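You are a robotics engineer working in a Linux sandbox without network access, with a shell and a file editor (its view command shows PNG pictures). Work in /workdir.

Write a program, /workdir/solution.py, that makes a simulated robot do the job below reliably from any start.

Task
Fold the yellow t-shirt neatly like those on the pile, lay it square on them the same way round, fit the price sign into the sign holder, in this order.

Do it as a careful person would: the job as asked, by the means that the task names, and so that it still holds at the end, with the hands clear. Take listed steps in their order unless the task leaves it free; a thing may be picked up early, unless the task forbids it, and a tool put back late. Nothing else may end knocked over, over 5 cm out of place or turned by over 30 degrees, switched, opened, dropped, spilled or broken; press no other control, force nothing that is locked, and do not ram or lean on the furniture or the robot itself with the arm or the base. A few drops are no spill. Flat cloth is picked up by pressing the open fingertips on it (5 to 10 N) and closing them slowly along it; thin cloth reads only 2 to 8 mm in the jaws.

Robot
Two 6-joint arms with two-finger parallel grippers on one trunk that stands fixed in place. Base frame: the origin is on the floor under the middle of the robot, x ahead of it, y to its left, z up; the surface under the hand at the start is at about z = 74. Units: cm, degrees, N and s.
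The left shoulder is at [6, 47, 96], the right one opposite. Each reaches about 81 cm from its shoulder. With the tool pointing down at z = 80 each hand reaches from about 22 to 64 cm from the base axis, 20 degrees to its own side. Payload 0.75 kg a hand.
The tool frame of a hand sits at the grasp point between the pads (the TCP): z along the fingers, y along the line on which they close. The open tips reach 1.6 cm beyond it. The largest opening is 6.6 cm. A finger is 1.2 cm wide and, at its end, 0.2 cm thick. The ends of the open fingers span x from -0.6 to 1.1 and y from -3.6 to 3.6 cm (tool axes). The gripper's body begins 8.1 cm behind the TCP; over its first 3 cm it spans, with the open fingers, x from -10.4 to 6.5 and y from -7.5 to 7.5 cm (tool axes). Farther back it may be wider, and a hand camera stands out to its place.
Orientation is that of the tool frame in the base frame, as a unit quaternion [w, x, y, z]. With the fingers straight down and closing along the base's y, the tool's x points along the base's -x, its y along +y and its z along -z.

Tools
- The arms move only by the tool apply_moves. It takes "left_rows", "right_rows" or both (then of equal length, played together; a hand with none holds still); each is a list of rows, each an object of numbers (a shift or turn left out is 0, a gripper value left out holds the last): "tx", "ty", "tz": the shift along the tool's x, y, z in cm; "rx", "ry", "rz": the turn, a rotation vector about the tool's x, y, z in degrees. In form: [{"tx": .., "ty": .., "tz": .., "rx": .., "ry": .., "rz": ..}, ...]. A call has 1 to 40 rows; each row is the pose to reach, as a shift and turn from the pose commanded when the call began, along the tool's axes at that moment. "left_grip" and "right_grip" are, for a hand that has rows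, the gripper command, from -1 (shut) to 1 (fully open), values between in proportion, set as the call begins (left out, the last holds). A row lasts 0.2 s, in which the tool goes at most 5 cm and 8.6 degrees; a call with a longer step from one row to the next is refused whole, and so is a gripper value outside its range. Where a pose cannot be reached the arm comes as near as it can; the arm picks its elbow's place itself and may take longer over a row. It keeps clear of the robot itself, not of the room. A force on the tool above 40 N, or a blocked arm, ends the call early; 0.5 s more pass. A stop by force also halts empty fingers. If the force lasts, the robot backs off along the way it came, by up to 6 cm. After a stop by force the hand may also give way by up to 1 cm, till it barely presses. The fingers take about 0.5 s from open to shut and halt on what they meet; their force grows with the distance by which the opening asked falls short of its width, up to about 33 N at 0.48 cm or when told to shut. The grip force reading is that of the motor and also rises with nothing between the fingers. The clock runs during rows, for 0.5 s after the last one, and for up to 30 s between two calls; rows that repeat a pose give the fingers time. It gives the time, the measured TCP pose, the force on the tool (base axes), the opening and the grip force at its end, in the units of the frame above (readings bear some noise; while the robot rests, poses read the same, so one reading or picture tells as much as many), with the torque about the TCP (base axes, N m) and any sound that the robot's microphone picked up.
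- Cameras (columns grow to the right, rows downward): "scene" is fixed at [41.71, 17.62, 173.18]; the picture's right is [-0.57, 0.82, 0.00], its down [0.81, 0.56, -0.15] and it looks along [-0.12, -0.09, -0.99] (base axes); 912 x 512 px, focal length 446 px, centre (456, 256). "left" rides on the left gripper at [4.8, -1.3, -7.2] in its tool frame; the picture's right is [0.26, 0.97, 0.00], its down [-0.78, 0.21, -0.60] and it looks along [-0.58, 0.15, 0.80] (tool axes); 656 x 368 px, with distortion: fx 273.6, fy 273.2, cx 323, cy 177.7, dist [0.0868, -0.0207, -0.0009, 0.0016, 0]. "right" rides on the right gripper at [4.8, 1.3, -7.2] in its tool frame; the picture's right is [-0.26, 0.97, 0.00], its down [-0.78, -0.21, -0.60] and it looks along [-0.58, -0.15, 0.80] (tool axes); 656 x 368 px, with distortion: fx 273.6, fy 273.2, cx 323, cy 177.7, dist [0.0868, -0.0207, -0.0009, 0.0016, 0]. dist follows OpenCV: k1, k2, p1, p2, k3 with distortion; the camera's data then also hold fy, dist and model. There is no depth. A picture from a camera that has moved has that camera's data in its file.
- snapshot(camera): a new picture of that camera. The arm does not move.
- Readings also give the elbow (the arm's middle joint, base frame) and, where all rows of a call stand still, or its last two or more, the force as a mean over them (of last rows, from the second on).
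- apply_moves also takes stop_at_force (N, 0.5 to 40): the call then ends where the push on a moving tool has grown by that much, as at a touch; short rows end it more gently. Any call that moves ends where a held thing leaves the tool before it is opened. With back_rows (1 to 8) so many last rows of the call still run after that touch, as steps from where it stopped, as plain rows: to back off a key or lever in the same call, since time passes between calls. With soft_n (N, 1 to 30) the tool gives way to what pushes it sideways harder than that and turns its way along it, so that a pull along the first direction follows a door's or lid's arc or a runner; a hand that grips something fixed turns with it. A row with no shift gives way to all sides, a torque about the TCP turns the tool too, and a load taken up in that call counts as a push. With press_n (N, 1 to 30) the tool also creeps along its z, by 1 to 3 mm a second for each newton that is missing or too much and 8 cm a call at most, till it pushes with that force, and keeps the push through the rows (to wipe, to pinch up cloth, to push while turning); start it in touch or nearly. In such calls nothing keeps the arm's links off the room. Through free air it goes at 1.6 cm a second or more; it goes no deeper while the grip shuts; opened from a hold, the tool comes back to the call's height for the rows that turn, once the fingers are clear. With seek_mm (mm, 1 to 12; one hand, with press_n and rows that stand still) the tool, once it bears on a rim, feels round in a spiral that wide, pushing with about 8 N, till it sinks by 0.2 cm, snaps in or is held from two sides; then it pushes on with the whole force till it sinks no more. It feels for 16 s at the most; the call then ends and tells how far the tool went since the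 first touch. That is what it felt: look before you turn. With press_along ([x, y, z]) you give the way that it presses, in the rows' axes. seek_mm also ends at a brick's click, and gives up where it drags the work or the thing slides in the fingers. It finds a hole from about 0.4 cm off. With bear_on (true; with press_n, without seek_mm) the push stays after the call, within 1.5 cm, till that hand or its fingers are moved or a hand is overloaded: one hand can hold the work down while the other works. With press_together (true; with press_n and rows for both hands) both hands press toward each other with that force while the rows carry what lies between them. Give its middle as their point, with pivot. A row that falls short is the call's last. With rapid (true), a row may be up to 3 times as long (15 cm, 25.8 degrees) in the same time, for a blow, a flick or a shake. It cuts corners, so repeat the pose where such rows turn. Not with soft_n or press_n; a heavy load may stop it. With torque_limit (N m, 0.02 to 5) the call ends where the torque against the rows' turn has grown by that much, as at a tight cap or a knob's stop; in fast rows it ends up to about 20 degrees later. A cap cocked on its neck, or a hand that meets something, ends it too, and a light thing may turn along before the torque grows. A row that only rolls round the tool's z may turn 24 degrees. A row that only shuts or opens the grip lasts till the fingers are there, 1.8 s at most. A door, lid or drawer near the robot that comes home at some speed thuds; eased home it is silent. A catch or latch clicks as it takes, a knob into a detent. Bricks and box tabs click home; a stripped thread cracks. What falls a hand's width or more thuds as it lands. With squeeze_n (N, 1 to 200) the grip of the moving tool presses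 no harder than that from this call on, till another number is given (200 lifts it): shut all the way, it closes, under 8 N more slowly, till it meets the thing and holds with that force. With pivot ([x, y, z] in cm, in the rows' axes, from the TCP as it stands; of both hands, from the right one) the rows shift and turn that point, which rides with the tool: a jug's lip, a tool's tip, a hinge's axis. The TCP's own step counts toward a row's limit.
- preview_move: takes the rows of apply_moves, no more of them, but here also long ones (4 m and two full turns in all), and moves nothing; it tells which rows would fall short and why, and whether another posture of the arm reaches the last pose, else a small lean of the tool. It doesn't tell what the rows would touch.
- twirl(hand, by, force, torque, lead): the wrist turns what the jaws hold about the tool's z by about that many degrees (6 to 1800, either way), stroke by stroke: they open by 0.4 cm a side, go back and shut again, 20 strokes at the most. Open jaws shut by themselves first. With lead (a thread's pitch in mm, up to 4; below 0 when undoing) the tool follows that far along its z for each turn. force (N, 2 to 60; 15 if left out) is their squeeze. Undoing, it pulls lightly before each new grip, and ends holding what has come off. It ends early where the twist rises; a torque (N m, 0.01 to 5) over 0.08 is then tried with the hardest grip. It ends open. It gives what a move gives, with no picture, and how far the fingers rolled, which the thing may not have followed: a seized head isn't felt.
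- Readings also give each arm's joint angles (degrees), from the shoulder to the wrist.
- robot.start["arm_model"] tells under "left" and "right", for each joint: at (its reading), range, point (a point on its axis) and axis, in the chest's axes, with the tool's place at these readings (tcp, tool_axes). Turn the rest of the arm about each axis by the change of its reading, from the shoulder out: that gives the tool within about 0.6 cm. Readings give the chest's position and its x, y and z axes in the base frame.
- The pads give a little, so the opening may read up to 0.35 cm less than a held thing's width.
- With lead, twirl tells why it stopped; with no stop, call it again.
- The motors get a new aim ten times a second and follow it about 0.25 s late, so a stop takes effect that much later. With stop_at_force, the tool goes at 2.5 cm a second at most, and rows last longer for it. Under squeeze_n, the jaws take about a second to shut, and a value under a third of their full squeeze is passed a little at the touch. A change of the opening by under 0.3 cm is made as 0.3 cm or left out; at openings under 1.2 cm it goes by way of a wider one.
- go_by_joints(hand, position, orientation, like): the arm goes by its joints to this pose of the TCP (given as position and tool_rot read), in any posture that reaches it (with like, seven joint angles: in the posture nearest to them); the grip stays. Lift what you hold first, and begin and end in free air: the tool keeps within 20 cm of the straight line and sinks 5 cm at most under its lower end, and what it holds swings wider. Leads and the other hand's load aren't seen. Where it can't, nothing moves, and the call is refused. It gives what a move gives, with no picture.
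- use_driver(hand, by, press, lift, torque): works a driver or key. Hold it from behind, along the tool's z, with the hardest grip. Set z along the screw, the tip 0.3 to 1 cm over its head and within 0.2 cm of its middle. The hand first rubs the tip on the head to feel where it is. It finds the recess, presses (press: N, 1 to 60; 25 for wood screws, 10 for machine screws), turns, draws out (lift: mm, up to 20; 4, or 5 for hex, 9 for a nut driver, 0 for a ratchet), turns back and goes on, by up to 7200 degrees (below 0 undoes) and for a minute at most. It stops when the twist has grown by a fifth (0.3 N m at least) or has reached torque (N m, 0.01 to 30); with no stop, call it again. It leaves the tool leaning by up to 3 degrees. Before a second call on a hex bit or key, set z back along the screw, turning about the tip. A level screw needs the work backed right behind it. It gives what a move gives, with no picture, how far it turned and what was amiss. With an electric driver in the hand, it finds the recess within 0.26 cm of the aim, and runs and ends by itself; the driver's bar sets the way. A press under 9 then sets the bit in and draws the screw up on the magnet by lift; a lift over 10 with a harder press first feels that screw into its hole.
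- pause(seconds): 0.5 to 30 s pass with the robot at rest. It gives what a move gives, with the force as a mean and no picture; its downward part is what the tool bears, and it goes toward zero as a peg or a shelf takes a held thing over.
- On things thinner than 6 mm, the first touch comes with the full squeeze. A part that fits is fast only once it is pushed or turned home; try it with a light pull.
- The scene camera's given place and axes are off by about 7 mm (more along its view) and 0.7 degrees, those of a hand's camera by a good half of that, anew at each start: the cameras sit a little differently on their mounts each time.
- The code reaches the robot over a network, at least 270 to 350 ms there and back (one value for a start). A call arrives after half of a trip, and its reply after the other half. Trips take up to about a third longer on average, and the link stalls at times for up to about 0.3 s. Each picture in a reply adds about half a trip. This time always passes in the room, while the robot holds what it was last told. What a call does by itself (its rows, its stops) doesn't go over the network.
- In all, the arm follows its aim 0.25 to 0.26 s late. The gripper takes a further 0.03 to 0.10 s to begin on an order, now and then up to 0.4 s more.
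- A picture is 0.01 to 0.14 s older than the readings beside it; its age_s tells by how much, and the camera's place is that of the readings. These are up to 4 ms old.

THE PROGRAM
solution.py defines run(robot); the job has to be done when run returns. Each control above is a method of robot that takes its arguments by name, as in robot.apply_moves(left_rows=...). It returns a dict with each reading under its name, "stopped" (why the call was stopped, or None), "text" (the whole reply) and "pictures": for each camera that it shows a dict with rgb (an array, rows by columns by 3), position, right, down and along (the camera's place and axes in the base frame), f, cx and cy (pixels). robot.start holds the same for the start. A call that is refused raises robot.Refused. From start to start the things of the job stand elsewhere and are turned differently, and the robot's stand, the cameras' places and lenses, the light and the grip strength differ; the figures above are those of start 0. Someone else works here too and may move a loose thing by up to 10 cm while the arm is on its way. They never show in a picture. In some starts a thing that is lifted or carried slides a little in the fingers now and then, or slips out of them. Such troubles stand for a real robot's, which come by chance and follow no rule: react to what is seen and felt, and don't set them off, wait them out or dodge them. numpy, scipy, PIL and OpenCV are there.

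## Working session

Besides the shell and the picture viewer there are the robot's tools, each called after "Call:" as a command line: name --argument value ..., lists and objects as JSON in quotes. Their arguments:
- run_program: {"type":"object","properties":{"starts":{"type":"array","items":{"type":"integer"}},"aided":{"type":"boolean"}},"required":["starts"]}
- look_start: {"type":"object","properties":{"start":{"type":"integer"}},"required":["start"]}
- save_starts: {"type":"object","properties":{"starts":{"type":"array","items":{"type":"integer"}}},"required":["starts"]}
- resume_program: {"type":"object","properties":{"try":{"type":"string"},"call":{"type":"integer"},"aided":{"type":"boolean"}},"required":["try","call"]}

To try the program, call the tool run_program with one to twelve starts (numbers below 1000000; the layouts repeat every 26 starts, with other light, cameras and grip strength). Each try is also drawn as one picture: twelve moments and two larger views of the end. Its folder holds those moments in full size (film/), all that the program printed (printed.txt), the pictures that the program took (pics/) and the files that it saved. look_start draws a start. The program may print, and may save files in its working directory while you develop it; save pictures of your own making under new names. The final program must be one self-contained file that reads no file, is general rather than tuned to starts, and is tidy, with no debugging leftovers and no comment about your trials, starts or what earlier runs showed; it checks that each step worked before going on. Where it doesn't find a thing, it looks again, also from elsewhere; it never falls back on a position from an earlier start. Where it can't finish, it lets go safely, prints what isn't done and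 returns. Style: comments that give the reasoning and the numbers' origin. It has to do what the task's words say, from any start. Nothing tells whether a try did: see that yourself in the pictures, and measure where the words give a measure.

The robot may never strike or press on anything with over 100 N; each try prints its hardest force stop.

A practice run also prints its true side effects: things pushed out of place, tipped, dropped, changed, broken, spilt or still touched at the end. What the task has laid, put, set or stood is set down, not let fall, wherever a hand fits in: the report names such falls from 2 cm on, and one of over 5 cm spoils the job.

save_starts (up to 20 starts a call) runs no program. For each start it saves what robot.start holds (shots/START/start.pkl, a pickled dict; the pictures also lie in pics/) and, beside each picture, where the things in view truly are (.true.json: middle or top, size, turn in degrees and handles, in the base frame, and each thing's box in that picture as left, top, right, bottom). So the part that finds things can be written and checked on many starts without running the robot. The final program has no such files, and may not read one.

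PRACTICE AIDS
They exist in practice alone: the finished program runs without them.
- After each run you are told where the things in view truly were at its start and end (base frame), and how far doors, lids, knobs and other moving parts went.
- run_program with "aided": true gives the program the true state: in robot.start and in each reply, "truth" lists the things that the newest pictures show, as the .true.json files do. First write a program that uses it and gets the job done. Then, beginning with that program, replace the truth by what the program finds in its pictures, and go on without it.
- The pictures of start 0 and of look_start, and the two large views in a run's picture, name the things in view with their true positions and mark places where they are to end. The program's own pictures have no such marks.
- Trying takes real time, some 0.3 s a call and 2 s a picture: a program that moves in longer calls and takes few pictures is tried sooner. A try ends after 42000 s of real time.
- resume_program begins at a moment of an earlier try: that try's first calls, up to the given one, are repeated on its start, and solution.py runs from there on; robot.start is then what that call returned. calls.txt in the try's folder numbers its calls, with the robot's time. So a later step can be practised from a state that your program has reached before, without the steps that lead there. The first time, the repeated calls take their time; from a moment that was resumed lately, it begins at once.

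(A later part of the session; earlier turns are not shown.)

```bash
cd /workdir; sed -n 276,375p src/p5.py
```

```text
        raise Trouble("the shirt's sleeves do not come within reach")

    def pinch(self, grips):
        """Press the open fingertips on the cloth and shut them along it, hand after hand.
        Gives the headings that the hands came to have."""
        arms, headings = self.arms, {}
        for count in range(4):
            poses = {}
            for hand, grip in grips.items():
                spot = at(grip.spot, self.room.height(grip.spot) + 0.3)
                headings[hand], tilt = level(hand, spot, grip.heading, grip.tilt)
                poses[hand] = swung(touching(spot, headings[hand], tilt), spot, way(headings[hand]), grip.roll)
            arms.touch_down(poses, {hand: grip.jaws for hand, grip in grips.items()})
            for hand in grips:
                arms.press(hand, 6)
                arms.set_jaws({hand: 1.3}, **arms.pressing(hand, 6))
                self.shut_on_cloth(hand)
            self.taken_at.update(poses)
            # After a miss the fingers try again close by, opened wider. In the end a thin hold has to do.
            grips = {hand: grip._replace(spot=grip.spot + grip.shift, jaws=min(grip.jaws + 0.7, 6.6))
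                     for hand, grip in grips.items() if arms.opening(hand) < (grip.thick if count < 2 else HELD)}
            if not grips:
                return headings
            # Fingers that opened while still pressed down would wedge on the table.
            arms.lift(list(grips), 0.5, jaws={hand: grip.jaws for hand, grip in grips.items()})
        raise Trouble("the fingers get no hold of the cloth")

    def shut_on_cloth(self, hand):
        """Jaws that meet cloth slowly halt at a few newtons; eased and shut anew, they grip fully."""
        arms = self.arms
        point, turn = arms.aimed[hand]
        arms.play({hand: [(point - 0.3 * UP, turn)]}, {hand: 0})
        out = [(arms.opening(hand), arms.reply[hand + "_grip_force"])]  #DEV
        for ease in (0.1, 0.1, 0.3):
            if arms.reply[hand + "_grip_force"] > 14:
                break
            arms.set_jaws({hand: arms.opening(hand) + ease})
            arms.set_jaws({hand: 0})
            out.append((arms.opening(hand), arms.reply[hand + "_grip_force"]))  #DEV
        log('GRIP', hand, out)  #DEV

    def check_hold(self, hands=HANDS):
        if any(self.arms.opening(hand) < HELD for hand in hands):
            raise Slip("the shirt slipped from the fingers")

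    def carry(self, routes, **options):
        """Move the hands with the cloth in them."""
        self.arms.move(routes, stops=1, **options)
        self.check_hold(routes)
        # The soft arms trail by up to 5 cm.
        if any(np.linalg.norm(self.arms.pose(hand)[0] - poses[-1][0]) > 7 for hand, poses in routes.items()):
            raise Trouble("the arms do not get through with the shirt")

    def lead(self, stages, pose):
        """Carry cloth through stages, each a point for each hand's fingertips. What a hand misses
        at one stage is made up for at the next, so that both keep level with each other."""
        arms, extra = self.arms, dict.fromkeys(HANDS, 0)
        for stage in stages:
            self.carry({hand: [pose(hand, point + extra[hand])] for hand, point in stage.items()}, step=2.5)
            extra = {hand: np.clip(extra[hand] + point - arms.tip(hand), -3.5, 3.5) for hand, point in stage.items()}
            log('   miss', *[arms.tip(hand) - point for hand, point in stage.items()])  #DEV
            self.peek()  #DEV

    def release(self, hands, jaws):
        self.arms.set_jaws(dict.fromkeys(hands, jaws))
        self.arms.lift(hands, 9, step=3)
        self.taken_at.clear()

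    def leave_fold(self, outward):
        """Let go of a fold so that the open fingers stroke it flat as they leave it."""
        arms = self.arms
        arms.set_jaws(dict.fromkeys(HANDS, 2.5))
        arms.move({hand: [leaned(hand, point + 3.5 * outward + 0.9 * UP, turn, 0)] for hand, (point, turn) in arms.aimed.items()}, step=1.5)
        self.release(HANDS, 2.5)

    def let_go(self):
        """Put whatever is held back where it was taken, and clear the hands."""
        arms = self.arms
        held = {hand: pose for hand, pose in self.taken_at.items()
                if arms.opening(hand) > HELD and arms.reply[hand + "_grip_force"] > 2}
        if held:
            arms.move({hand: [leaned(hand, at(point, max(arms.pose(hand)[0][2], point[2] + 5)), turn)]
                       for hand, (point, turn) in held.items()}, step=3)
            arms.move({hand: [(point + UP, turn)] for hand, (point, turn) in held.items()}, step=2, stop_at_force=15)
            self.release(list(held), 6.6)
        arms.park()

    def lift_heap(self):
        """Take the heap by both sleeves' ends, and draw them out of it."""
        for _ in range(4):
            spots = self.place_heap(self.room.pile)
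            if self.hover(spots):
                break
        across = unit(spots["left"] - spots["right"])
        self.pinch({hand: Grip(spots[hand], heading_of(across), 4, -0.7 * side * across) for hand, side in SIDES.items()})
        # The heap's bulk lies on the shoulders, and would wrap round them if they were lifted
        # straight up. Drawn ahead, low and taut, they come out from under it. The right hand has
        # to clear the pile.
        line = Place(spots["left"], -12)
        span = np.linalg.norm(spots["left"] - spots["right"])
```

```bash
cd /workdir; cat src/p1.py; sed -n 1,80p src/p3.py
```

```text
"""Fold the yellow t-shirt, lay it on the pile, then fit the price sign into its holder.

Units are cm, degrees and N, in the base frame. A "heading" is an angle about the vertical,
0 being straight ahead.
"""
import copy
from typing import NamedTuple

import cv2
import numpy as np
from scipy import ndimage
from scipy.optimize import least_squares, minimize
from scipy.spatial.transform import Rotation as Rot

TABLE = 74.0
HANDS = ("left", "right")
SHOULDER = {"left": np.array([6.0, 47.0, 96.0]), "right": np.array([6.0, -47.0, 96.0])}
UP = np.array([0.0, 0.0, 1.0])
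TIP = 1.6                       # the fingertips' reach beyond the TCP
HELD = 0.08                     # cloth in the jaws reads 0.12 cm or more, empty jaws 0.05 at most

# Sizes of the things, as measured on them.
PILE_LONG, PILE_WIDE, PILE_TOP = 22.9, 18.9, 78.2
STACK_TOP = 81.5                # with the folded shirt on it
SIGN_WIDE, SIGN_THICK, SIGN_HIGH = 5.0, 1.2, 5.0
HOLDER_LONG, HOLDER_WIDE, HOLDER_TOP = 8.0, 4.15, 76.0
SLOT_FLOOR = 74.6
MAY_STAY = (3.6, 22.0)          # a pile moved and turned by less is safely within 5 cm and 30 degrees

# The shirt is doubled across first, on the pile. Both long folds then come from one move: it hangs
# from its right crease and is laid on the pile again with a turn of direction at the left crease.
HALF = 22.2                     # from the hem to the pinches that leave the hem level with the shoulders
NECK = 21.8                     # from the cross fold to the neck then
SEAM = 14.1                     # from the middle to the pinches at the side seams, 1.8 cm inside them
SLEEVE = 22.3                   # from the middle to the pinches at the sleeves' ends
SPREAD_FROM = (-1.0, -2.5)      # the hands' line, about the hem: it lands that much ahead and to the left
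CREASE = 8.1                    # from the middle to the long folds, which bulge by 1 cm more
NEAR_PINCH, FAR_PINCH = 2.4, 19.8   # from the cross fold to the left and the right hand's pinch
TRAIL = 25.1                    # the doubled shirt is laid over this way, so that it trails flat
DOUBLED = (-10.6, CREASE - 4.7)  # its fold's middle on the pile: both pinches have the pile under them
LAID = 8.7                      # from the pile's middle to these pinches, when the shirt is level with its ends


class Trouble(Exception):
    """A step did not work; the message says what was seen or felt."""


class Slip(Trouble):
    """The shirt has left the fingers."""


# ---------------------------------------------------------------- geometry

def vec(*values):
    return np.array(values, float)


def at(point, z):
    """The point moved to height z."""
    return vec(point[0], point[1], z)


def unit(v):
    return v / np.linalg.norm(v)


def way(heading):
    angle = np.radians(heading)
    return np.stack([np.cos(angle), np.sin(angle), 0 * angle], -1)


def heading_of(v):
    return np.degrees(np.arctan2(v[..., 1], v[..., 0]))


def wrap(angle):
    return (angle + 180) % 360 - 180


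def nearest_turn(angle, target, period=180):
    """The angle, plus whole periods, that is nearest to the target."""
    return angle + period * round((target - angle) / period)


def ramp(x, zero, one):
    return np.clip((x - zero) / (one - zero), 0, 1)


def combinations(*ranges):
    return np.stack(np.meshgrid(*ranges, indexing="ij"), -1).reshape(-1, len(ranges)).astype(float)


class Place:
    """A point on the table with a heading: the frame in which a flat thing is described."""

    def __init__(self, origin, heading):
        self.origin, self.heading = at(origin, 0), float(heading)
        self.ahead, self.left = way(heading), way(heading + 90)

    def __call__(self, ahead, left=0.0, z=0.0):
        return self.origin + self.ahead * ahead + self.left * left + UP * z

    def to_base(self, points):
        return self.origin + points @ np.array([self.ahead, self.left, UP])

    def to_own(self, points):
        return (points - self.origin) @ np.array([self.ahead, self.left, UP]).T

    def gap(self, other):
        """How far another place is from this one, and by how much it is turned."""
        return np.linalg.norm(other.origin - self.origin), abs(wrap(other.heading - self.heading))

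    def near(self, other, cm, degrees):
        return bool(np.all(np.array(self.gap(other)) <= (cm, degrees)))

    def outside(self, points, long, wide):
        """How far points lie outside a rectangle about the origin; negative within it."""
        own = np.abs(self.to_own(points))
        return np.maximum(own[..., 0] - long / 2, own[..., 1] - wide / 2)


# ---------------------------------------------------------------- pictures

class Camera:
    """The camera of a picture, shifted and turned from where the picture says it is."""

    def __init__(self, picture, shift=np.zeros(3), turn=Rot.identity()):
        self.position = np.array(picture["position"], float) + shift
        self.axes = turn.apply([picture["right"], picture["down"], picture["along"]])
        self.focal = vec(picture["f"], picture.get("fy", picture["f"]))
        self.centre = vec(picture["cx"], picture["cy"])
        self.dist = picture.get("dist")

    def project(self, points):
        own = (points - self.position) @ self.axes.T
        xy = own[..., :2] / np.maximum(own[..., 2:], 1e-3)
        if self.dist is not None:
            k1, k2, p1, p2, k3 = self.dist
            x, y = xy[..., 0], xy[..., 1]
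            r2 = np.minimum(x * x + y * y, 3.0)       # the model folds back beyond the picture
            radial = 1 + k1 * r2 + k2 * r2 ** 2 + k3 * r2 ** 3
            xy = np.stack([x * radial + 2 * p1 * x * y + p2 * (r2 + 2 * x * x),
                           y * radial + p1 * (r2 + 2 * y * y) + 2 * p2 * x * y], -1)
        return xy * self.focal + self.centre


class View(Camera):
    """A picture, sorted into the colours of the job."""

    def __init__(self, picture, shift=np.zeros(3), turn=Rot.identity()):
        super().__init__(picture, shift, turn)
        # Colour ratios are taken relative to the green table's, which cancels the camera's
        # colour cast and most of the shadows.
        rgb = cv2.GaussianBlur(picture["rgb"].astype(np.float32), (0, 0), 0.7)
        r, g, b = np.moveaxis(np.log(rgb + 4), -1, 0)
        ratios = np.stack([r - g, b - g, g], -1)
        greenish = (r - g < -0.1) & (b - g < -0.05) & (rgb[..., 1] > 50)
        table_colour = np.median(ratios[greenish], axis=0) if greenish.mean() > 0.02 else vec(-0.19, -0.25, 4.8)
        red, blue, light = np.moveaxis(ratios - table_colour, -1, 0).astype(np.float32)
        # Clusters as (red, blue): table (0, 0), cloth (0.4, -0.4), holder (0.7, -0.05), sign and
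        # robot (0.3, 0.2), the print's mountain (0.1, 0.6) and sun (1.05, -0.15).
        neutral = ramp(blue + 0.5 * red, 0.08, 0.26) * ramp(red, 0.60, 0.45) * ramp(blue - red, 0.45, 0.30)
        self.maps = {
            "table": ramp(red, 0.26, 0.10) * ramp(red, -0.26, -0.16) * ramp(blue, 0.20, 0.10),
            "cloth": ramp(red, 0.12, 0.30) * ramp(blue + 1.3 * np.maximum(red - 0.42, 0), -0.05, -0.25),
            "holder": ramp(red, 0.25, 0.55) * ramp(blue, -0.32, -0.20) * ramp(light, -0.05, -0.25),
            "grey": neutral * ramp(light, 0.25, 0.05),
            "sign": ramp(red, 0.06, 0.24) * ramp(red, 0.60, 0.45) * ramp(blue, -0.15, -0.02) * ramp(light, -0.1, -0.4),
            "sign top": neutral * ramp(red - blue, 0.42, 0.26),     # it may glare as bright as the table
            "mountain": ramp(blue, 0.35, 0.50) * ramp(light, -1.0, -0.8),
            "sun": ramp(red, 0.75, 0.90) * ramp(light, -0.65, -0.50),
            "light": light,
        }

    def sample(self, colour, points):
        """How much the picture shows of a colour at these points; NaN where they are out of view."""
        uv = self.project(points)
        return ndimage.map_coordinates(self.maps[colour], [uv[..., 1], uv[..., 0]], order=1, cval=np.nan)

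    def sees(self, points):
        return ~np.isnan(self.sample("table", points))


class Chart:
    """A grid over the ground that the arms can reach, to see pictures as from straight above."""
    STEP = 0.25
    POINTS = np.stack(np.meshgrid(np.arange(15, 95, STEP), np.arange(-50, 75, STEP), 0.0, indexing="ij"), -1)[:, :, 0]

    @classmethod
    def of(cls, view, colour, z):
        return view.sample(colour, cls.POINTS + UP * z)

    @classmethod
    def cells(cls, points):
        cells = np.round((points - cls.POINTS[0, 0])[..., :2] / cls.STEP).astype(np.int32)
        return np.clip(cells, 0, np.array(cls.POINTS.shape[:2], np.int32) - 1)

    @classmethod
    def read(cls, chart, points):
        return chart[tuple(np.moveaxis(cls.cells(points), -1, 0))]
```

```bash
cd /workdir; grep -n "^def \|^class " src/p3.py; sed -n '/^def loose_cloth/,$p' src/p3.py
```

```text
4:class Camera:
27:class View(Camera):
64:class Chart:
90:class Outline:
128:class Block(Outline):
143:def descend(cost, start, steps):
150:def fit(view, outlines, guesses, bands):
163:def box(long, wide):
167:def mirrored(right_half):
171:def print_outlines(neck, z):
178:def top_outlines(z):
199:def fingertip_offset(view, empty, tip, along):
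222:def fit_errors(picture, sightings):
246:def mount_error(view, point, turn):
271:def table_top(view, z=TABLE):
281:def best_small_thing(view, looks, blobs, band):
295:def find_holder(view):
303:def fit_closely(view, near, *looks):
319:def top_edge(view, lying):
328:def find_sign(view, holder):
337:def find_pile(view, near=None):
354:class Likeness:
376:def around(place, spread, turn):
383:def loose_cloth(view, pile):
395:def sleeve_ends(cloth, skew=0.0):
406:def whole_in_view(view, cloth):
410:def blob_near(view, colour, z, point, radius):
416:def find_flat(view, guess):
435:def find_doubled(view, guess):
446:def find_collar(view, near, z):
462:def find_packet(view, pile):
470:def jutting(view, pile):
def loose_cloth(view, pile):
    """The points of the table that the loose shirt covers in the picture, or None."""
    cloth = ndimage.binary_opening(ndimage.binary_fill_holes(Chart.of(view, "cloth", TABLE) > 0.5), iterations=2)
    hidden = np.zeros(cloth.shape, np.uint8)
    corners = np.pad(box(PILE_LONG + 2, PILE_WIDE + 2), ((0, 0), (0, 1)))
    rays = np.vstack([pile.to_base(corners + UP * z) for z in (TABLE, PILE_TOP)]) - view.position
    shadow = view.position + rays * (TABLE - view.position[2]) / rays[:, 2:]
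    cv2.fillConvexPoly(hidden, cv2.convexHull(Chart.cells(shadow)[:, ::-1].copy()), 1)
    blobs = Chart.blobs(cloth & (hidden == 0) & table_top(view), 25)
    return blobs[0] if blobs else None


def sleeve_ends(cloth, skew=0.0):
    """The right and the left sleeve's end: the two points of the cloth that lie farthest apart.

    With a skew, the right one is the outermost in a direction turned by that angle.
    """
    hull = cloth[cv2.convexHull(cloth[:, :2].astype(np.float32), returnPoints=False).ravel()]
    gaps = np.linalg.norm(hull[:, None] - hull, axis=-1)
    right, left = sorted(hull[list(np.unravel_index(gaps.argmax(), gaps.shape))], key=lambda end: end[1])
    return hull[(hull @ way(heading_of(right - left) + skew)).argmax()], left


def whole_in_view(view, cloth):
    return all(view.sees(cloth + way(heading) * 1.5 + UP * TABLE).all() for heading in (0, 90, 180, 270))


def blob_near(view, colour, z, point, radius):
    """The largest patch of a colour whose middle is near a point, or None."""
    blobs = Chart.blobs(Chart.of(view, colour, z) > 0.5, 2)
    return next((blob for blob in blobs if np.linalg.norm(blob.mean(0) - at(point, 0)) < radius), None)


def find_flat(view, guess):
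    """The middle of the line for the cross fold, if the shirt lies spread out about there."""
    hem = fit(view, FLAT_LOOK, around(Place(guess(-HALF), guess.heading), 8, 18), (2, 1, 0.5))
    seen, contrast = FLAT_LOOK[0].match(view, hem, 1)
    mountain = blob_near(view, "mountain", TABLE + 1, hem(27, 2.5), 7)
    covered = 1 - np.mean(view.sample("table", hem.to_base(combinations((8, 16, 24, 27), range(-10, 11, 5), [TABLE]))) > 0.5)
    log('FLAT', guess, hem, seen, contrast, covered, None if mountain is None else np.percentile(hem.to_own(mountain)[:, :2], [5, 50], axis=0).ravel())  #DEV
    if seen < 0.5 or contrast < 0.4 or covered < 0.9:
        return None
    if mountain is None:
        # The shoulders, which were not held up, may lie flopped over the print. A shirt that is
        # rolled up hides it too, but is short and lies askew.
        line = Place(hem(HALF), hem.heading)
        return line if guess.to_own(line.origin)[0] < 5.5 and guess.gap(line)[1] < 14 else None
    # The mountain's foot is 25.5 cm from the hem, unless the hem is tucked under.
    tucked = 25.5 - np.percentile(hem.to_own(mountain)[:, 0], 5)
    return Place(hem(HALF - tucked * (tucked > 1.5)), hem.heading)


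def find_doubled(view, guess):
    """The middle of the fold, if the shirt lies doubled about there."""
    chest = fit(view, DOUBLED_LOOK, around(guess, 4, 12), (2, 1, 0.5))
    # The fold lies about half as askew as the print.
    heading = guess.heading + 0.6 * (chest.heading - guess.heading)
    fold = Place(chest(NECK - 14) - way(heading) * (NECK - 14), heading)
    seen, contrast = DOUBLED_LOOK[1].match(view, chest, 1)
    log('DOUBLED', guess, fold, guess.to_own(fold.origin)[:2], chest.heading - guess.heading, seen, contrast)  #DEV
    return fold if seen > 0.5 and contrast > 0.3 and guess.gap(fold)[0] < 4 else None


def find_collar(view, near, z):
    """The middle of the neck, near that place, or None. The collar's seam shows as a dark line:
    part of an ellipse, whose lowest point is 6.8 cm from the neck."""
    angles = np.radians(np.arange(-68, 41, 3))
    lines = np.array([np.stack([2.7 - (9.5 + out) * np.cos(angles), (6.7 + out) * np.sin(angles), np.full(len(angles), z)], -1)
                      for out in (-0.45, 0, 0.45)])

    def darkness(place):
        inner, seam, outer = view.sample("light", place.to_base(lines))
        return np.nan_to_num(np.clip(np.minimum(inner, outer) - seam, -0.04, 0.08)).mean()

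    neck = max((Place(near(*shift), near.heading) for shift in combinations(*[np.arange(-3, 3.1, 0.2)] * 2)), key=darkness)
    log('COLLAR', near.to_own(neck.origin)[:2], round(darkness(neck), 3))  #DEV
    return neck if darkness(neck) > 0.03 else None


def find_packet(view, pile):
    """The place of the folded shirt on the pile, as told by its print; None if that isn't on top."""
    packet = fit(view, PACKET_LOOK, around(pile, 4, 18), (2, 1, 0.5))
    seen, contrast = PACKET_LOOK[1].match(view, packet, 1)
    log('PACKET', pile.to_own(packet.origin)[:2], packet.heading - pile.heading, contrast)  #DEV
    return packet if seen > 0.5 and contrast > 0.25 else None


def jutting(view, pile):
    """How far cloth juts out beyond the pile's box."""
    cloth = blob_near(view, "cloth", PILE_TOP + 1, pile.origin, 10)
    return np.inf if cloth is None else np.percentile(pile.outside(cloth, PILE_LONG, PILE_WIDE), 99.7)
```

```bash
cd /workdir; cat dev/un.py; cat src/dev.py; ls runs | tail -60 | tr '\n' ' '; ls dev; df -h /workdir | tail -1; nproc
```

```text
"""un.py run "starts" what(flat,doubled,packet,end) [scale] [cols]: pictures of an unaided run in the pile's frame."""
import sys,glob,re,json,pickle,os,numpy as np,cv2; sys.path.insert(0,'/workdir/dev')
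from mont import montage
from pk import *
def V(f):
    p=load(f); v=View(p); v.rgb=p['rgb']; return v
def stages(d):
    if os.path.exists(d+'/un.pkl'): return pickle.load(open(d+'/un.pkl','rb'))
    fs=sorted(glob.glob(d+'/pics/*_scene.png')); num=[int(f.split('/')[-1][:3]) for f in fs]
    rights=[int(f.split('/')[-1][:3]) for f in glob.glob(d+'/pics/*_right.png')]
    gaps=[i for i in range(1,len(fs)) if num[i]-num[i-1]>=20 and not any(num[i-1]<r<num[i] for r in rights)]
    out={'end':fs[-1]}
    if gaps:
        g=gaps[0]; P=None
        for k in (g-2,g-3,g-1):
            P=find_pile(V(fs[k]))
            if P: break
        out.update(pile=(P.origin,P.heading),bare=fs[k],flat=fs[g])
        if len(gaps)>1: out['doubled']=fs[gaps[1]]
        if len(gaps)>2: out['packet']=fs[gaps[-1]]
    pickle.dump(out,open(d+'/un.pkl','wb')); return out
if __name__=='__main__':
    run=sys.argv[1]; s=float(sys.argv[4]) if len(sys.argv)>4 else 11; L=[]
    for n in sys.argv[2].split():
        S=stages(f'/workdir/runs/{run}_start{n}')
        for w in sys.argv[3].split(','):
            if w not in S or 'pile' not in S: continue
            P=Place(*S['pile']); v=V(S[w])
            if w=='flat': im=rect(v,Place(P(3,22),P.heading),74.5,s/2,(36,36))
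            else: im=rect(v,P,77.5 if w=='bare' else 79.8,s,(16,23 if w=='doubled' else 16))
            L.append((im,n))
    cv2.imwrite('/workdir/view/a.jpg',montage([a for a,_ in L],int(sys.argv[5]) if len(sys.argv)>5 else 6,None,[b for _,b in L]))

import time, pickle, sys
_F=open('log.txt','w'); _T0=time.time(); _N=[0]
def log(*a): print(*[np.round(x,2) if isinstance(x,(np.ndarray,float)) else x for x in a],file=_F,flush=True)
Place.__repr__=lambda s:'(%.1f %.1f h%.1f)'%(s.origin[0],s.origin[1],s.heading)
def _note(s,hands):
    L=s.reply; f=sys._getframe(1)
    while isinstance(f.f_locals.get('self'),Arms) and f.f_code.co_name not in('park',): f=f.f_back
    extra=[l[:150] for l in L['text'].split('\n') if l and not l.startswith(('clock','left_','right_','chest','stops so far')) and 'joints allow' not in l]
    log(f"[{_N[0]} {f.f_code.co_name} t={L['clock']} w={time.time()-_T0:.0f}]",' | '.join(f"{h[0]} {np.round(L[h+'_position'],1)} e{np.round(s.lag(h),1)} F{np.round(L[h+'_ft_force']).astype(int)} o{L[h+'_opening']} g{L[h+'_grip_force']} q{np.round(L[h+'_joint angles'][3:]).astype(int)}" for h in hands),extra or '')
Arms.note=_note
def balls(q): return np.array([(0,0,.8,q[0]),(0,0,-2,q[1]),(0,0,-5,q[2])]+[(0,y,-q[3],q[4]) for y in np.linspace(-q[5],q[5],5)]+[(-q[6],y,-q[7],q[8]) for y in(-1,1)]+[(-5,0,-11,q[9]),(q[10],0,-q[11],q[12])]+[(0,0,-z,q[13]) for z in(13,16,19,22)])
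BS=[balls([.8,1.5,2.2,9.5,2,5.5,8.2,8.5,2.5,2,4.5,9,2,3.]),balls([0.8,1.2,2.1,8.4,1.5,5.1,8.4,11.,1.2,1.9,4.2,9.,1.7,4.9])]
def gap(a,b):
    return min((np.linalg.norm((a[0]+a[1].apply(B[:,:3]))[:,None]-(b[0]+b[1].apply(B[:,:3])),axis=-1)-B[:,3][:,None]-B[:,3]).min() for B in BS)
_play=Arms.play
def play(self,rows,*a,**k):
    for h,p in rows.items():
        m=min(posture(h,*q)[0] for q in p)
        if m<0: log('   REACH',_N[0]+1,h,round(m,1))
    n=len(next(iter(rows.values()))); g=[gap(*[rows[h][i] if h in rows else self.aimed[h] for h in HANDS]) for i in range(0,n,2)]
    if min(g)<1: log('   GAP',_N[0]+1,round(min(g),1),int(np.argmin(g))*2,n)
    return _play(self,rows,*a,**k)
Arms.play=play
TRUTH={}
class Spy:
    def __init__(s,r): s.r=r; s.start=r.start; s.Refused=r.Refused; s.keep(r.start); s.saved=[]; s.last=r.start
    def keep(s,res):
        T={}
        for t in res.get('truth') or []: T.setdefault(t['name'],[]).append(t)
        TRUTH.update(T); return T
    def __getattr__(s,k):
        def f(**a):
            res=getattr(s.r,k)(**a); _N[0]+=1
            if 'left_position' in res: s.last=res
            if k=='snapshot':
                T=s.keep(res); s.saved.append({'n':_N[0],'camera':a['camera'],'truth':T,**{q:v for q,v in s.last.items() if q not in('pictures','truth','text')}}); pickle.dump(s.saved,open('snaps.pkl','wb'))
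                log('  snap',_N[0],a['camera'],*([('own',t['own_corners'],t['neck'],t['top_z']) for t in T.get('yellow t-shirt',[])] if a['camera']=='scene' else [(t['centre'],t['yaw'],t['tilt']) for t in T.get('price sign',[])]),*[(t['centre'][:2],t['yaw']+90) for t in T.get('folded yellow t-shirt',[])])
            return res
        return f
_run=run
def run(robot):
    try: main(Spy(robot))
    except Exception as e:
        import traceback; log(traceback.format_exc()); print('EXC',repr(e)[:200])
def cheat(self,spots,cloth):
    t=TRUTH.get('yellow t-shirt')
    if t:
        o=np.array(t[0]['own_corners'])*vec(1,1,0); log('TIPS %.1f %.1f'%(np.linalg.norm(spots['right']-o[2]),np.linalg.norm(spots['left']-o[3])))
    return spots
Job.cheat=cheat
Job.force=lambda s,what,count:False
def rel(P):
    t=TRUTH.get('yellow t-shirt')
    if not t: return
    t=t[0]; c=P.to_own(np.array(t['corners']))[:,:2]; c=c[np.argsort(np.arctan2(c[:,1],c[:,0]))]
    log('   REL',P.to_own(np.array(t['own_corners']+[t['neck']]))[:,:2].ravel().round(1).tolist(),c.ravel().round(1).tolist(),t['top_z'])
def state(j,tag,P=None):
    v=next(j.views()); log('STATE',tag,TRUTH.get('yellow t-shirt',[0])[0])
    if P: rel(P)
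    return v
045_start158 045_start160 045_start161 045_start164 045_start169 045_start172 045_start173 045_start174 045_start175 045_start180 045_start181 045_start190 046_start210 046_start212 046_start213 046_start216 046_start217 046_start221 046_start224 046_start225 046_start226 046_start227 046_start231 046_start233 047_start234 047_start235 047_start236 047_start237 047_start238 047_start239 047_start240 047_start241 047_start242 047_start243 047_start244 047_start245 048_start246 048_start247 048_start249 048_start250 048_start251 048_start253 048_start256 048_start259 048_start261 048_start268 048_start270 048_start287 049_start298 049_start299 049_start300 049_start301 049_start302 049_start303 049_start304 049_start305 049_start306 049_start307 049_start308 049_start310 cf.py
chain.py
clr.py
clr2.py
clr3.py
clr4.py
clr5.py
clr6.py
colors.py
cover.py
cv.py
cv2t.py
d129.py
dbl.py
dh.py
dq.py
dq2.py
dv.py
e1.py
e10.py
e11.py
e12.py
e13.py
e14.py
e15.py
e16.py
e17.py
e18.py
e19.py
e2.py
e20.py
e21.py
e22.py
e23.py
e24.py
e25.py
e26.py
e27.py
e28.py
e29.py
e3.py
e30.py
e31.py
e32.py
e33.py
e34.py
e4.py
e5.py
e6.py
e7.py
e8.py
e9.py
ed.py
ex.py
far.py
fc.py
fitclear.py
fl.py
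fp.py
fq.py
fs.py
geo.py
gs.py
hang.py
heaps.py
hf.py
hh.py
hl.py
hl2.py
hm.py
hp.py
hs.py
hv.py
hv10.py
hv11.py
hv12.py
hv13.py
hv2.py
hv3.py
hv4.py
hv5.py
hv6.py
hv7.py
hv8.py
hv9.py
hvl.py
lay.py
lib0.py
lib1.py
lib2.py
lint.py
lk.py
mock.py
mont.py
neat.py
np.py
pin.py
pk.py
plan.py
plantest.py
pm.py
pt2.py
pt3.py
pt4.py
pt5.py
pt6.py
pt7.py
pt8.py
reach.py
rl.py
rows.py
s44.py
s44b.py
s45.py
seq.py
shift.py
shift2.py
shift3.py
show.py
si.py
side.py
sk.py
sl.py
sp.py
sz.py
tag.py
tops.py
un.py
v1.py
v10.py
v11.py
v12.py
v13.py
v14.py
v15.py
v16.py
v17.py
v18.py
v19.py
v2.py
v20.py
v21.py
v3.py
v4.py
v5.py
v6.py
v7.py
v8.py
v9.py
wide.py
/dev/vda        252G  4.7G   77G   6% /
2
```

```bash
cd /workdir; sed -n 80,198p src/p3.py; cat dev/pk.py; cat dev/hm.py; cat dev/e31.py
```

```text
        return chart[tuple(np.moveaxis(cls.cells(points), -1, 0))]

    @classmethod
    def blobs(cls, mask, least):
        """The connected parts of at least that area (cm2), each as its points, largest first."""
        labels, count = ndimage.label(mask)
        sizes = np.bincount(labels.ravel(), minlength=count + 1) * cls.STEP ** 2
        return [cls.POINTS[labels == k] for k in np.argsort(-sizes) if k and sizes[k] >= least]


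class Outline:
    """The edge of an upright prism, to be matched against the edge of a colour in a picture.

    corners run counter-clockwise in the thing's own frame. A side that faces the camera ends in
    the picture at the thing's foot, any other at its top.
    """
    STEPS = np.array([-1, -0.6, -0.2, 0.2, 0.6, 1])[:, None, None]      # across an edge, from within

    def __init__(self, colour, corners, foot, top, closed=True, spacing=0.5):
        corners = np.array(corners, float)
        points, normals = [], []
        for a, b in list(zip(corners, np.roll(corners, -1, 0)))[:None if closed else -1]:
            count = max(1, round(np.linalg.norm(b - a) / spacing))
            points += [[*(a + (b - a) * (i + 0.5) / count), 0] for i in range(count)]
            normals += [unit(vec(b[1] - a[1], a[0] - b[0], 0))] * count
        self.colour, self.foot, self.top = colour, foot, top
        self.corners, self.points, self.normals = np.pad(corners, ((0, 0), (0, 1))), np.array(points), np.array(normals)

    def edge(self, view, place):
        """Points along the edge as the camera sees it, and the outward directions there."""
        points = place.to_base(self.points)
        normals = place.to_base(self.normals) - place.origin
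        points[:, 2] = np.where(np.sum((view.position - points) * normals, -1) > 0, self.foot, self.top)
        return points, normals

    def contrast(self, view, place, band):
        """Per edge point, the colour's share just inside minus just outside; NaN if unseen."""
        points, normals = self.edge(view, place)
        shares = view.sample(self.colour, points + normals * self.STEPS * band)
        return shares[:3].mean(0) - shares[3:].mean(0)

    def match(self, view, place, band):
        """The share of the edge that is in view, and its mean contrast there."""
        contrast = self.contrast(view, place, band)
        seen = ~np.isnan(contrast)
        return seen.mean(), contrast[seen].mean() if seen.any() else 0.0


class Block(Outline):
    """The outline of a small box, whose upright edges are a large part of what is seen."""

    def edge(self, view, place):
        rays = np.vstack([place.to_base(self.corners + UP * z) for z in (self.foot, self.top)]) - view.position
        level = view.position + rays * (self.top - view.position[2]) / rays[:, 2:]
        hull = level[cv2.convexHull(level[:, :2].astype(np.float32), returnPoints=False).ravel()]
        sides = np.roll(hull, -1, 0) - hull
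        lengths = np.linalg.norm(sides, axis=1)
        along = (np.arange(len(self.points)) + 0.5) / len(self.points) * lengths.sum()
        side = np.searchsorted(np.cumsum(lengths), along)
        ahead = sides[side] / lengths[side, None]
        return hull[side] + ahead * (along - (np.cumsum(lengths) - lengths)[side])[:, None], np.cross(ahead, UP)


def descend(cost, start, steps):
    start = np.array(start, float)
    simplex = np.vstack([start, start + np.diag(steps)])
    return minimize(cost, start, method="Nelder-Mead",
                    options={"initial_simplex": simplex, "xatol": 0.01, "fatol": 0.01})


def fit(view, outlines, guesses, bands):
    """The place, near one of the guesses, where the outlines match best; bands narrow in turn."""
    def cost(x, band):
        return -sum(np.nansum(outline.contrast(view, Place(x, x[2]), band)) for outline in outlines)

    size = np.linalg.norm(outlines[0].points, axis=1).mean()
    found = sorted(([*guess.origin[:2], guess.heading] for guess in guesses), key=lambda x: cost(x, bands[0]))[:4]
    for band in bands:
        fits = [descend(lambda x: cost(x, band), x, [band, band, np.degrees(band / size)]) for x in found]
        found = [min(fits, key=lambda result: result.fun).x]
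    return Place(found[0], found[0][2])


def box(long, wide):
    return [(-long / 2, -wide / 2), (long / 2, -wide / 2), (long / 2, wide / 2), (-long / 2, wide / 2)]


def mirrored(right_half):
    return right_half + [(ahead, -left) for ahead, left in right_half[::-1]]


def print_outlines(neck, z):
    """The sun and the blue mountain on the chest, for a shirt with its neck points that far ahead."""
    sun = [(neck - 12 + 1.5 * np.cos(a), -2.35 + 1.5 * np.sin(a)) for a in np.arange(12) * np.pi / 6]
    mountain = [(neck - 17.2, 0.3), (neck - 15.3, -0.6), (neck - 13, 1.0), (neck - 13, 2.4), (neck - 17.2, 5.2)]
    return [Outline("sun", sun, z, z), Outline("mountain", mountain, z, z)]


def top_outlines(z):
    """The sign's top face from close behind it, and the edge where its darker end face begins."""
    corners = box(SIGN_WIDE, SIGN_THICK)
    return [Outline("sign top", corners, z, z, spacing=0.2), Outline("light", corners[::-3], z, z, closed=False, spacing=0.3)]


# A folded shirt from above, about the middle of its box, collar ahead.
FOLDED = mirrored([(-11, -4), (-10.3, -8.4), (0, -8.9), (8.8, -9), (9.6, -6.9), (11, -5.1), (9.9, -2)])
PILE_LOOK = [Outline("cloth", FOLDED, TABLE + 1, PILE_TOP - 0.3), *print_outlines(11, PILE_TOP)]
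PACKET_LOOK = print_outlines(10.5, STACK_TOP)
# The spread shirt's lower half, about the middle of its hem.
FLAT_LOOK = [Outline("cloth", [(20, 15.5), (0, 15.5), (0, -15.5), (20, -15.5)], TABLE, TABLE + 0.4, closed=False)]
# The print of the doubled shirt on the pile, about the middle of its fold.
DOUBLED_LOOK = print_outlines(NECK, PILE_TOP + 1)
HOLDER_LOOK = [Block("holder", box(HOLDER_LONG, HOLDER_WIDE), TABLE + 0.5, HOLDER_TOP, spacing=0.25)]
# The lower half of the standing sign mirrors the table's green.
SIGN_LOOK = [Block("sign", box(SIGN_WIDE, SIGN_THICK), TABLE + SIGN_HIGH / 2, TABLE + SIGN_HIGH, spacing=0.2)]
SIGN_TOP_LOOK, SEATED_SIGN_LOOK = top_outlines(TABLE + SIGN_HIGH), top_outlines(SLOT_FLOOR + SIGN_HIGH)
FALLEN_SIGN_LOOK = [Block("sign", box(SIGN_WIDE, SIGN_HIGH), TABLE + SIGN_THICK / 2, TABLE + SIGN_THICK, spacing=0.3)]


"""pk.py run "starts" [pattern] [scale]: bare pile and packet in the pile's frame, calibrated camera"""
import sys,glob,re,json,numpy as np,cv2; sys.path.insert(0,'/workdir/dev')
from mont import montage
src=''.join(open(f'/workdir/src/p{i}.py').read() for i in(1,2,3)); log=lambda *a:None; exec(src)
def load(f):
    p=json.load(open(f[:-4]+'.json')); p['rgb']=cv2.imread(f)[...,::-1].copy(); return p
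def nums(s): return [float(x) for x in re.findall(r'-?\d+\.?\d*(?:e[-+]?\d+)?',s)]
def shots(d):
    fs=sorted(glob.glob(d+'/pics/*_scene.png')); lines=open(d+'/log.txt').read().split('\n')
    cnt=np.cumsum([bool(re.match(r'  snap \d+ scene',l)) for l in lines]); off=len(fs)-1-cnt[-1]
    c=nums(next(l for l in lines if l.startswith('CAL'))); err=(np.array(c[1:4]),Rot.from_rotvec(c[4:7],degrees=True))
    def get(pat,k=0,dd=0):
        hits=[i for i,l in enumerate(lines) if re.search(pat,l)]
        if not hits or k>=len(hits): return None
        p=load(fs[cnt[hits[k]]+off+dd]); v=View(p,*err); v.rgb=p['rgb']; return v
    return lines,get
def rect(v,P,z,s,R=(16,16)):
    g=np.stack(np.meshgrid(np.arange(R[0],-R[0],-1/s),np.arange(R[1],-R[1],-1/s),z,indexing='ij'),-1)[:,:,0]
    uv=v.project(P.to_base(g)).astype(np.float32); im=cv2.remap(v.rgb,uv[...,0],uv[...,1],cv2.INTER_CUBIC)[...,::-1].copy()
    for m,c in((0,(255,255,255)),(2.5,(0,0,255))):
        cv2.rectangle(im,(int((R[1]-9.45-m)*s),int((R[0]-11.45-m)*s)),(int((R[1]+9.45+m)*s),int((R[0]+11.45+m)*s)),c,1)
    return im
def pile_of(lines):
    l=next(l for l in lines if l.startswith('DOUBLED PLAN')); q=nums(l); F=Place(vec(q[0],q[1],0),q[2]); return Place(vec(q[3],q[4],0),q[5]) if len(q)>3 else Place(F(11.2,-3.3),q[2])
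if __name__=='__main__':
    run=sys.argv[1]; pat=sys.argv[3] if len(sys.argv)>3 else '^STATE laid'; s=float(sys.argv[4]) if len(sys.argv)>4 else 11; L=[]
    for n in sys.argv[2].split():
        lines,get=shots(f'/workdir/runs/{run}_start{n}')
        try: P=pile_of(lines)
        except StopIteration: continue
        for p in pat.split(';'):
            v=get(p)
            if v: L.append((rect(v,P,77.5 if 'FLAT' in p else 79.8,s,(16,23 if 'DOUBLED' in p else 16)),n))
    cv2.imwrite('/workdir/view/a.jpg',montage([a for a,_ in L],int(sys.argv[5]) if len(sys.argv)>5 else 6,None,[b for _,b in L]))
"""hm.py RUNS: hem checks against truth"""
import sys; sys.path.insert(0,'/workdir/dev')
from pk import *
np.set_printoptions(precision=1,suppress=True,linewidth=220,sign=' ',floatmode='fixed')
for run in sys.argv[1:]:
  for d in sorted(glob.glob(f'runs/{run}_start*')):
    L=open(d+'/log.txt').read().split('\n')
    H=[i for i,l in enumerate(L) if l.startswith('HEM ')]
    if not H: continue
    k=max(i for i in range(H[0]) if L[i].startswith('DOUBLED (')); q=nums(L[k]); F=Place(vec(q[3],q[4],0),q[5])
    def sn(e):
        l=[l for l in L[:e] if l.startswith('  snap')][-1]
        return F.to_own(np.array(nums(l)[1:16]).reshape(5,3)) if 'own' in l else np.full((5,3),np.nan)
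    a=sn(k); col=[l for l in L[k:H[0]] if l.startswith('COLLAR')]
    rel=[x for x in L[H[0]:] if x.startswith('   REL')]; r=nums(rel[0]) if rel else None
    print(run,d.split('start')[1].ljust(3),'hemL',a[0,:2],'hemR',a[1,:2],'neck',a[4,:2],col[-1][7:] if col else '', '' if r is None else '=> neck off %.1f, hem %.1f %.1f, neck %.1f'%(r[9]-(r[13]+r[15])/2,r[0],r[2],r[8]))
    for i in H:
        b=sn(i); h=nums(L[i]); print('        area %3.0f bared %4.1f thick %.2f up %.1f'%(h[0],h[1],h[2],h[5]),'dL',(b-a)[0,:2],'dR',(b-a)[1],'zR %.1f'%b[1,2],'dneck',(b-a)[4],'PASS' if (h[1]>3 if h[0]>25 else h[2]>.35) else 'fail')

Job.inspect=lambda s:None
Job.peek=lambda s:None
def main(robot): _run(robot)
```

```bash
cd /workdir; cat src/p2.py
```

```text
# ---------------------------------------------------------------- arms

UPPER_ARM, FOREARM, HAND = 30.59, 30.0, 20.0      # from the robot's arm model


def aim(heading, tilt=0.0):
    """The tool pointing down, then tipped toward the heading; its jaws close level, across it."""
    z = way(heading) * np.sin(np.radians(tilt)) - UP * np.cos(np.radians(tilt))
    y = way(heading + 90)
    return Rot.from_matrix(np.stack([np.cross(y, z), y, z], 1))


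def bearing(hand, point):
    return heading_of(point - SHOULDER[hand])


def distance(hand, points):
    return np.linalg.norm((points - SHOULDER[hand])[..., :2], axis=-1)


def reach(z, tilt=None):
    """How far from its shoulder a hand gets at height z, with that tilt or else with the best.

    The shoulder's stop leaves the elbow 30.23 out and at z = 100.65 at the lowest.
    """
    if tilt is None:
        return 30.23 + np.sqrt(np.maximum((FOREARM + HAND) ** 2 - (z - 100.65) ** 2, 0))
    t = np.radians(tilt)
    return 30.23 + HAND * np.sin(t) + np.sqrt(np.maximum(FOREARM ** 2 - (z + HAND * np.cos(t) - 100.65) ** 2, 0))


def forearm(hand, point, turn):
    """For a pose of the tool: the reach to spare (cm) and the direction of the forearm."""
    wrist = point - HAND * turn.apply(UP) - SHOULDER[hand]
    out, span = np.hypot(*wrist[:2]), np.linalg.norm(wrist)
    rise = np.arctan2(wrist[2], out)
    straight = UPPER_ARM + FOREARM
    spare = straight - span if rise > np.radians(8.75) else FOREARM - np.hypot(out - 30.23, wrist[2] - 4.65)
    span = min(span, straight - 0.01)
    rise += np.arccos((UPPER_ARM ** 2 + span ** 2 - FOREARM ** 2) / (2 * UPPER_ARM * span))
    return spare, unit(wrist - UPPER_ARM * (unit(at(wrist, 0)) * np.cos(rise) + UP * np.sin(rise)))


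def posture(hand, point, turn):
    """The reach to spare (cm) and the bend of the wrist (degrees, below 0 if bent upward)."""
    spare, direction = forearm(hand, point, turn)
    along = turn.apply(UP)
    bend = np.degrees(np.arccos(np.clip(direction @ along, -1, 1)))
    return spare, np.copysign(bend, np.cross(direction, along) @ way(bearing(hand, point) + 90))


def swung(pose, pivot, axis, angle):
    turn = Rot.from_rotvec(axis * angle, degrees=True)
    return pivot + turn.apply(pose[0] - pivot), turn * pose[1]


def rolled(hand, pose, angle):
    """The pose after a turn of the forearm about its length."""
    return swung(pose, pose[0] - HAND * pose[1].apply(UP), forearm(hand, *pose)[1], angle)


def true_pose(hand, read, errors):
    """Where a tool is that is read at a pose, given the errors (waist, forearm, x, y) of its arm."""
    point, turn = swung(rolled(hand, read, errors[1]), SHOULDER[hand], UP, errors[0])
    return point + at(errors[2:], 0), turn


def read_pose(hand, true, errors):
    return rolled(hand, swung((true[0] - at(errors[2:], 0), true[1]), SHOULDER[hand], UP, -errors[0]), -errors[1])


def leaned(hand, point, turn, spare=1.2, wish=0.0):
    """The pose, with the tool tipped away from the shoulder enough to reach the point, and on
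    to the lean wished for, as long as the wrist stays bent: a straight one may roll the forearm over."""
    axis = way(bearing(hand, point) - 90)
    for lean in np.arange(0, 125, 1.5):
        option = Rot.from_rotvec(axis * lean, degrees=True) * turn
        room, bend = posture(hand, point, option)
        if bend < 15 or (bend < 114 and room >= spare and lean >= wish):     # the wrist's stop is at 126
            break
    return point, option


def radial(hand, point, tilt=0.0, twist=0.0):
    """The easiest pose at a point: the tool in the arm's own plane, twisted about its length."""
    return leaned(hand, point, aim(bearing(hand, point) + twist), wish=tilt)


def carrying(hand, point, tilt=0.0, twist=0.0):
    """A pose for carrying cloth, aimed higher by the sag of the arm: 2 cm when it is stretched."""
    out = distance(hand, point)
    point = point + UP * 2 * ramp(out, 50, 78)
    point = point - way(bearing(hand, point)) * max(out - reach(point[2]) + 1, 0)
    return radial(hand, point, tilt, np.clip(twist, -160, 160))


def touching(point, heading, tilt):
    """The pose in which both fingertips rest on a surface at that point."""
    turn = aim(heading, tilt)
    return point - TIP * turn.apply(UP) + UP * 0.5 * np.sin(np.radians(tilt)), turn


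def level(hand, point, heading, least=0.0):
    """Heading and tilt for fingertips resting at a point, as near as can be to the heading wished
    for or its opposite. Beyond 50 degrees of tilt the hand's camera would touch the surface."""
    outward, options = bearing(hand, point), []
    for heading in np.linspace(nearest_turn(heading, outward), outward, 9):
        for tilt in np.arange(least, 48, 2.5):
            spare, bend = posture(hand, *touching(point, heading, tilt))
            if spare >= 1 and abs(bend) > 12:
                return heading, tilt
            options.append((spare, heading, tilt))
    return max(options)[1:]


def between(hand, a, b, share):
    """A pose on the way from a to b. Lean and twist are blended as seen from the arm's plane,
    for a nearly straight wrist that has to lean sideways makes the forearm roll over."""
    def parts(point, turn):
        own = Rot.from_euler("z", -bearing(hand, point), degrees=True) * turn * aim(0).inv()
        x, y, z = own.apply(UP)
        lean = vec(-y, x, 0) * np.arccos(np.clip(z, -1, 1)) / max(np.hypot(x, y), 1e-9)
        return lean + UP * (Rot.from_rotvec(lean).inv() * own).as_rotvec()[2]

    point = a[0] + (b[0] - a[0]) * share
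    mixed = parts(*a) * (1 - share) + parts(*b) * share
    return point, (Rot.from_euler("z", bearing(hand, point), degrees=True) * Rot.from_rotvec(at(mixed, 0))
                   * Rot.from_rotvec(UP * mixed[2]) * aim(0))


class Arms:
    """Moves the hands through poses (point, rotation) given in the base frame."""

    def __init__(self, robot):
        self.robot, self.reply = robot, robot.start
        self.errors = {hand: np.zeros(4) for hand in HANDS}
        self.aimed = {hand: self.pose(hand) for hand in HANDS}

    def reading(self, hand):
        w, x, y, z = self.reply[hand + "_tool_rot"]
        return np.array(self.reply[hand + "_position"], float), Rot.from_quat([x, y, z, w])

    def pose(self, hand):
        return true_pose(hand, self.reading(hand), self.errors[hand])

    def told(self, hand, pose):
        return read_pose(hand, pose, self.errors[hand])

    def set_errors(self, hand, errors):
        self.aimed[hand] = true_pose(hand, self.told(hand, self.aimed[hand]), errors)
        self.errors[hand] = errors

    def tip(self, hand):
        point, turn = self.pose(hand)
        return point + TIP * turn.apply(UP)

    def lag(self, hand):
        """Where the hand is, less where it is told to be: the soft joints trail and sag."""
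        return self.pose(hand)[0] - self.aimed[hand][0]

    def opening(self, hand):
        return self.reply[hand + "_opening"]

    def play(self, rows, jaws=None, **options):
        """One row for each pose, jaws being openings in cm. True if all rows ran to their end."""
        for first in range(0, len(next(iter(rows.values()))), 40):
            call = {hand + "_grip": float(np.clip(width / 3.3 - 1, -1, 1)) for hand, width in (jaws or {}).items()}
            for hand, poses in rows.items():
                origin, axes = self.told(hand, self.aimed[hand])
                steps = [[*axes.inv().apply(point - origin), *(axes.inv() * turn).as_rotvec(degrees=True)]
                         for point, turn in (self.told(hand, pose) for pose in poses[first:first + 40])]
                call[hand + "_rows"] = [dict(zip(("tx", "ty", "tz", "rx", "ry", "rz"), np.round(step, 3).tolist()))
                                        for step in steps]
            self.reply = self.robot.apply_moves(**call, **options)
            cut = bool(self.reply["stopped"]) or "out of reach" in self.reply["text"]
            for hand, poses in rows.items():
                self.aimed[hand] = poses[first:first + 40][-1]
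            self.note(rows)  #DEV
            for hand in rows:
                if cut or "press_n" in options or "soft_n" in options:
                    self.aimed[hand] = self.pose(hand)
            if cut:
                return False
        return True

    def cut_up(self, routes, step, keep_in_reach):
        rows = {hand: [] for hand in routes}
        last = dict(self.aimed)
        for goals in zip(*routes.values()):
            goals = dict(zip(routes, goals))
            # A row may turn by 8.6 degrees at most.
            count = max(max(np.linalg.norm(point - last[hand][0]) / step,
                            np.degrees((last[hand][1].inv() * turn).magnitude()) / 7.5)
                        for hand, (point, turn) in goals.items())
            count = max(1, int(np.ceil(count - 1e-6)))
            for hand, goal in goals.items():
                for i in range(1, count):
                    pose = between(hand, last[hand], goal, i / count)
                    short = keep_in_reach and posture(hand, *pose)[0] < 0.8
                    rows[hand].append(leaned(hand, *pose, spare=0.8) if short else pose)
                rows[hand].append(goal)
            last.update(goals)
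        return rows

    def move(self, routes, jaws=None, step=4.5, hold=0, stops=0, **options):
        """Take each hand along its list of poses, in rows of that step, then hold for some rows.

        A call ends at a row that falls short, so the rest is sent again. After a stop that is
        done only so many times, at half the speed, and not if a hand has lost what it held.
        """
        routes = self.cut_up(routes, step, True)
        for attempt in range(5):
            rows = self.cut_up(routes, step, False)
            if self.play({hand: poses + poses[-1:] * hold for hand, poses in rows.items()}, jaws, **options):
                return True
            misses = sum(np.linalg.norm([point - self.pose(hand)[0] for point, _ in poses], axis=1)
                         for hand, poses in routes.items())
            rest = misses.argmin() + 2
            if self.reply["stopped"]:
                stops, step = stops - 1 if all(self.opening(hand) > HELD for hand in routes) else -1, step / 2
            if stops < 0 or rest >= len(misses):
                break
            routes = {hand: poses[rest:] for hand, poses in routes.items()}
            for hand, poses in routes.items():
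                if attempt and f"{hand} hand out of reach" in self.reply["text"] and poses[0][0][2] > 87:
                    self.jump(hand, poses[0])
        return False

    def go(self, hand, *poses, jaws=None, **options):
        return self.move({hand: poses}, None if jaws is None else {hand: jaws}, **options)

    def settle(self, hand, pose, tries=3, **options):
        """Go to a pose, then aim past it by as much as the hand trails."""
        self.go(hand, pose, **options)
        for _ in range(tries):
            miss = pose[0] - self.pose(hand)[0]
            if np.linalg.norm(miss) < 0.15:
                break
            self.go(hand, (self.aimed[hand][0] + 0.8 * miss, pose[1]), hold=1)

    def creep(self, hand, pose, heights, **options):
        """Pass these heights over a pose in a straight line, making up at each for what the hand has
        missed: the joints' friction takes it 1 cm aside as it begins to rise or sink. False if stopped."""
        return all(self.go(hand, (self.aimed[hand][0] + 0.9 * (pose[0] + UP * height - self.pose(hand)[0]), pose[1]),
                           step=1, hold=1, **options) for height in heights)

    def touch_down(self, poses, jaws):
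        """Bring the open fingertips from above to where they just touch, at these poses."""
        self.move({hand: [leaned(hand, point + UP * height, turn, 0.6) for height in (7, 2.4)]
                   for hand, (point, turn) in poses.items()}, jaws)
        self.move({hand: [(point - at(self.lag(hand), -0.3), turn)] for hand, (point, turn) in poses.items()}, step=0.8)

    def lift(self, hands, height, **options):
        return self.move({hand: [leaned(hand, self.aimed[hand][0] + UP * height, self.aimed[hand][1])] for hand in hands}, **options)

    def set_jaws(self, jaws, **options):
        return self.play({hand: [self.aimed[hand]] for hand in jaws}, jaws, **options)

    def pressing(self, hand, force):
        """The options for a call that presses straight down."""
        return {"press_n": force, "press_along": self.aimed[hand][1].inv().apply(-UP).tolist()}

    def press(self, hand, force):
        """Press straight down, till the hand sinks no more."""
        for _ in range(3):
            before = self.pose(hand)[0][2]
            self.play({hand: [self.aimed[hand]] * 5}, **self.pressing(hand, force))
            if before - self.pose(hand)[0][2] < 0.9:
                return

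    def jump(self, hand, pose):
        """Go by the joints, elbow up and forearm unrolled; this also frees a locked, straight arm."""
        point, turn = self.told(hand, pose)
        x, y, z, w = turn.as_quat().tolist()
        waist = bearing(hand, pose[0]) * (1 if hand == "right" else -1)
        try:
            self.reply = self.robot.go_by_joints(hand=hand, position=point.tolist(), orientation=[w, x, y, z],
                                                 like=[float(waist), 0, 0, 90, 0, float(posture(hand, *pose)[1]), 0])
        except self.robot.Refused:
            self.play(self.cut_up(self.cut_up({hand: [pose]}, 4.5, True), 4.5, False))
            return
        self.aimed[hand] = self.pose(hand) if self.reply["stopped"] else pose
        self.note([hand])  #DEV

    def park(self, hands=HANDS):
        """Lift the hands and swing them out to the sides, out of the scene camera's view."""
        lifts = {hand: [leaned(hand, at(self.aimed[hand][0], max(self.aimed[hand][0][2], 96)), self.aimed[hand][1])]
                 for hand in hands if self.pose(hand)[0][2] < 95}
        if lifts:
            self.move(lifts)
        for hand in hands:
            pose = radial(hand, SHOULDER[hand] + way(30 if hand == "left" else -30) * 30 + UP * 14)
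            if np.linalg.norm(self.pose(hand)[0] - pose[0]) > 5:
                self.jump(hand, pose)
```

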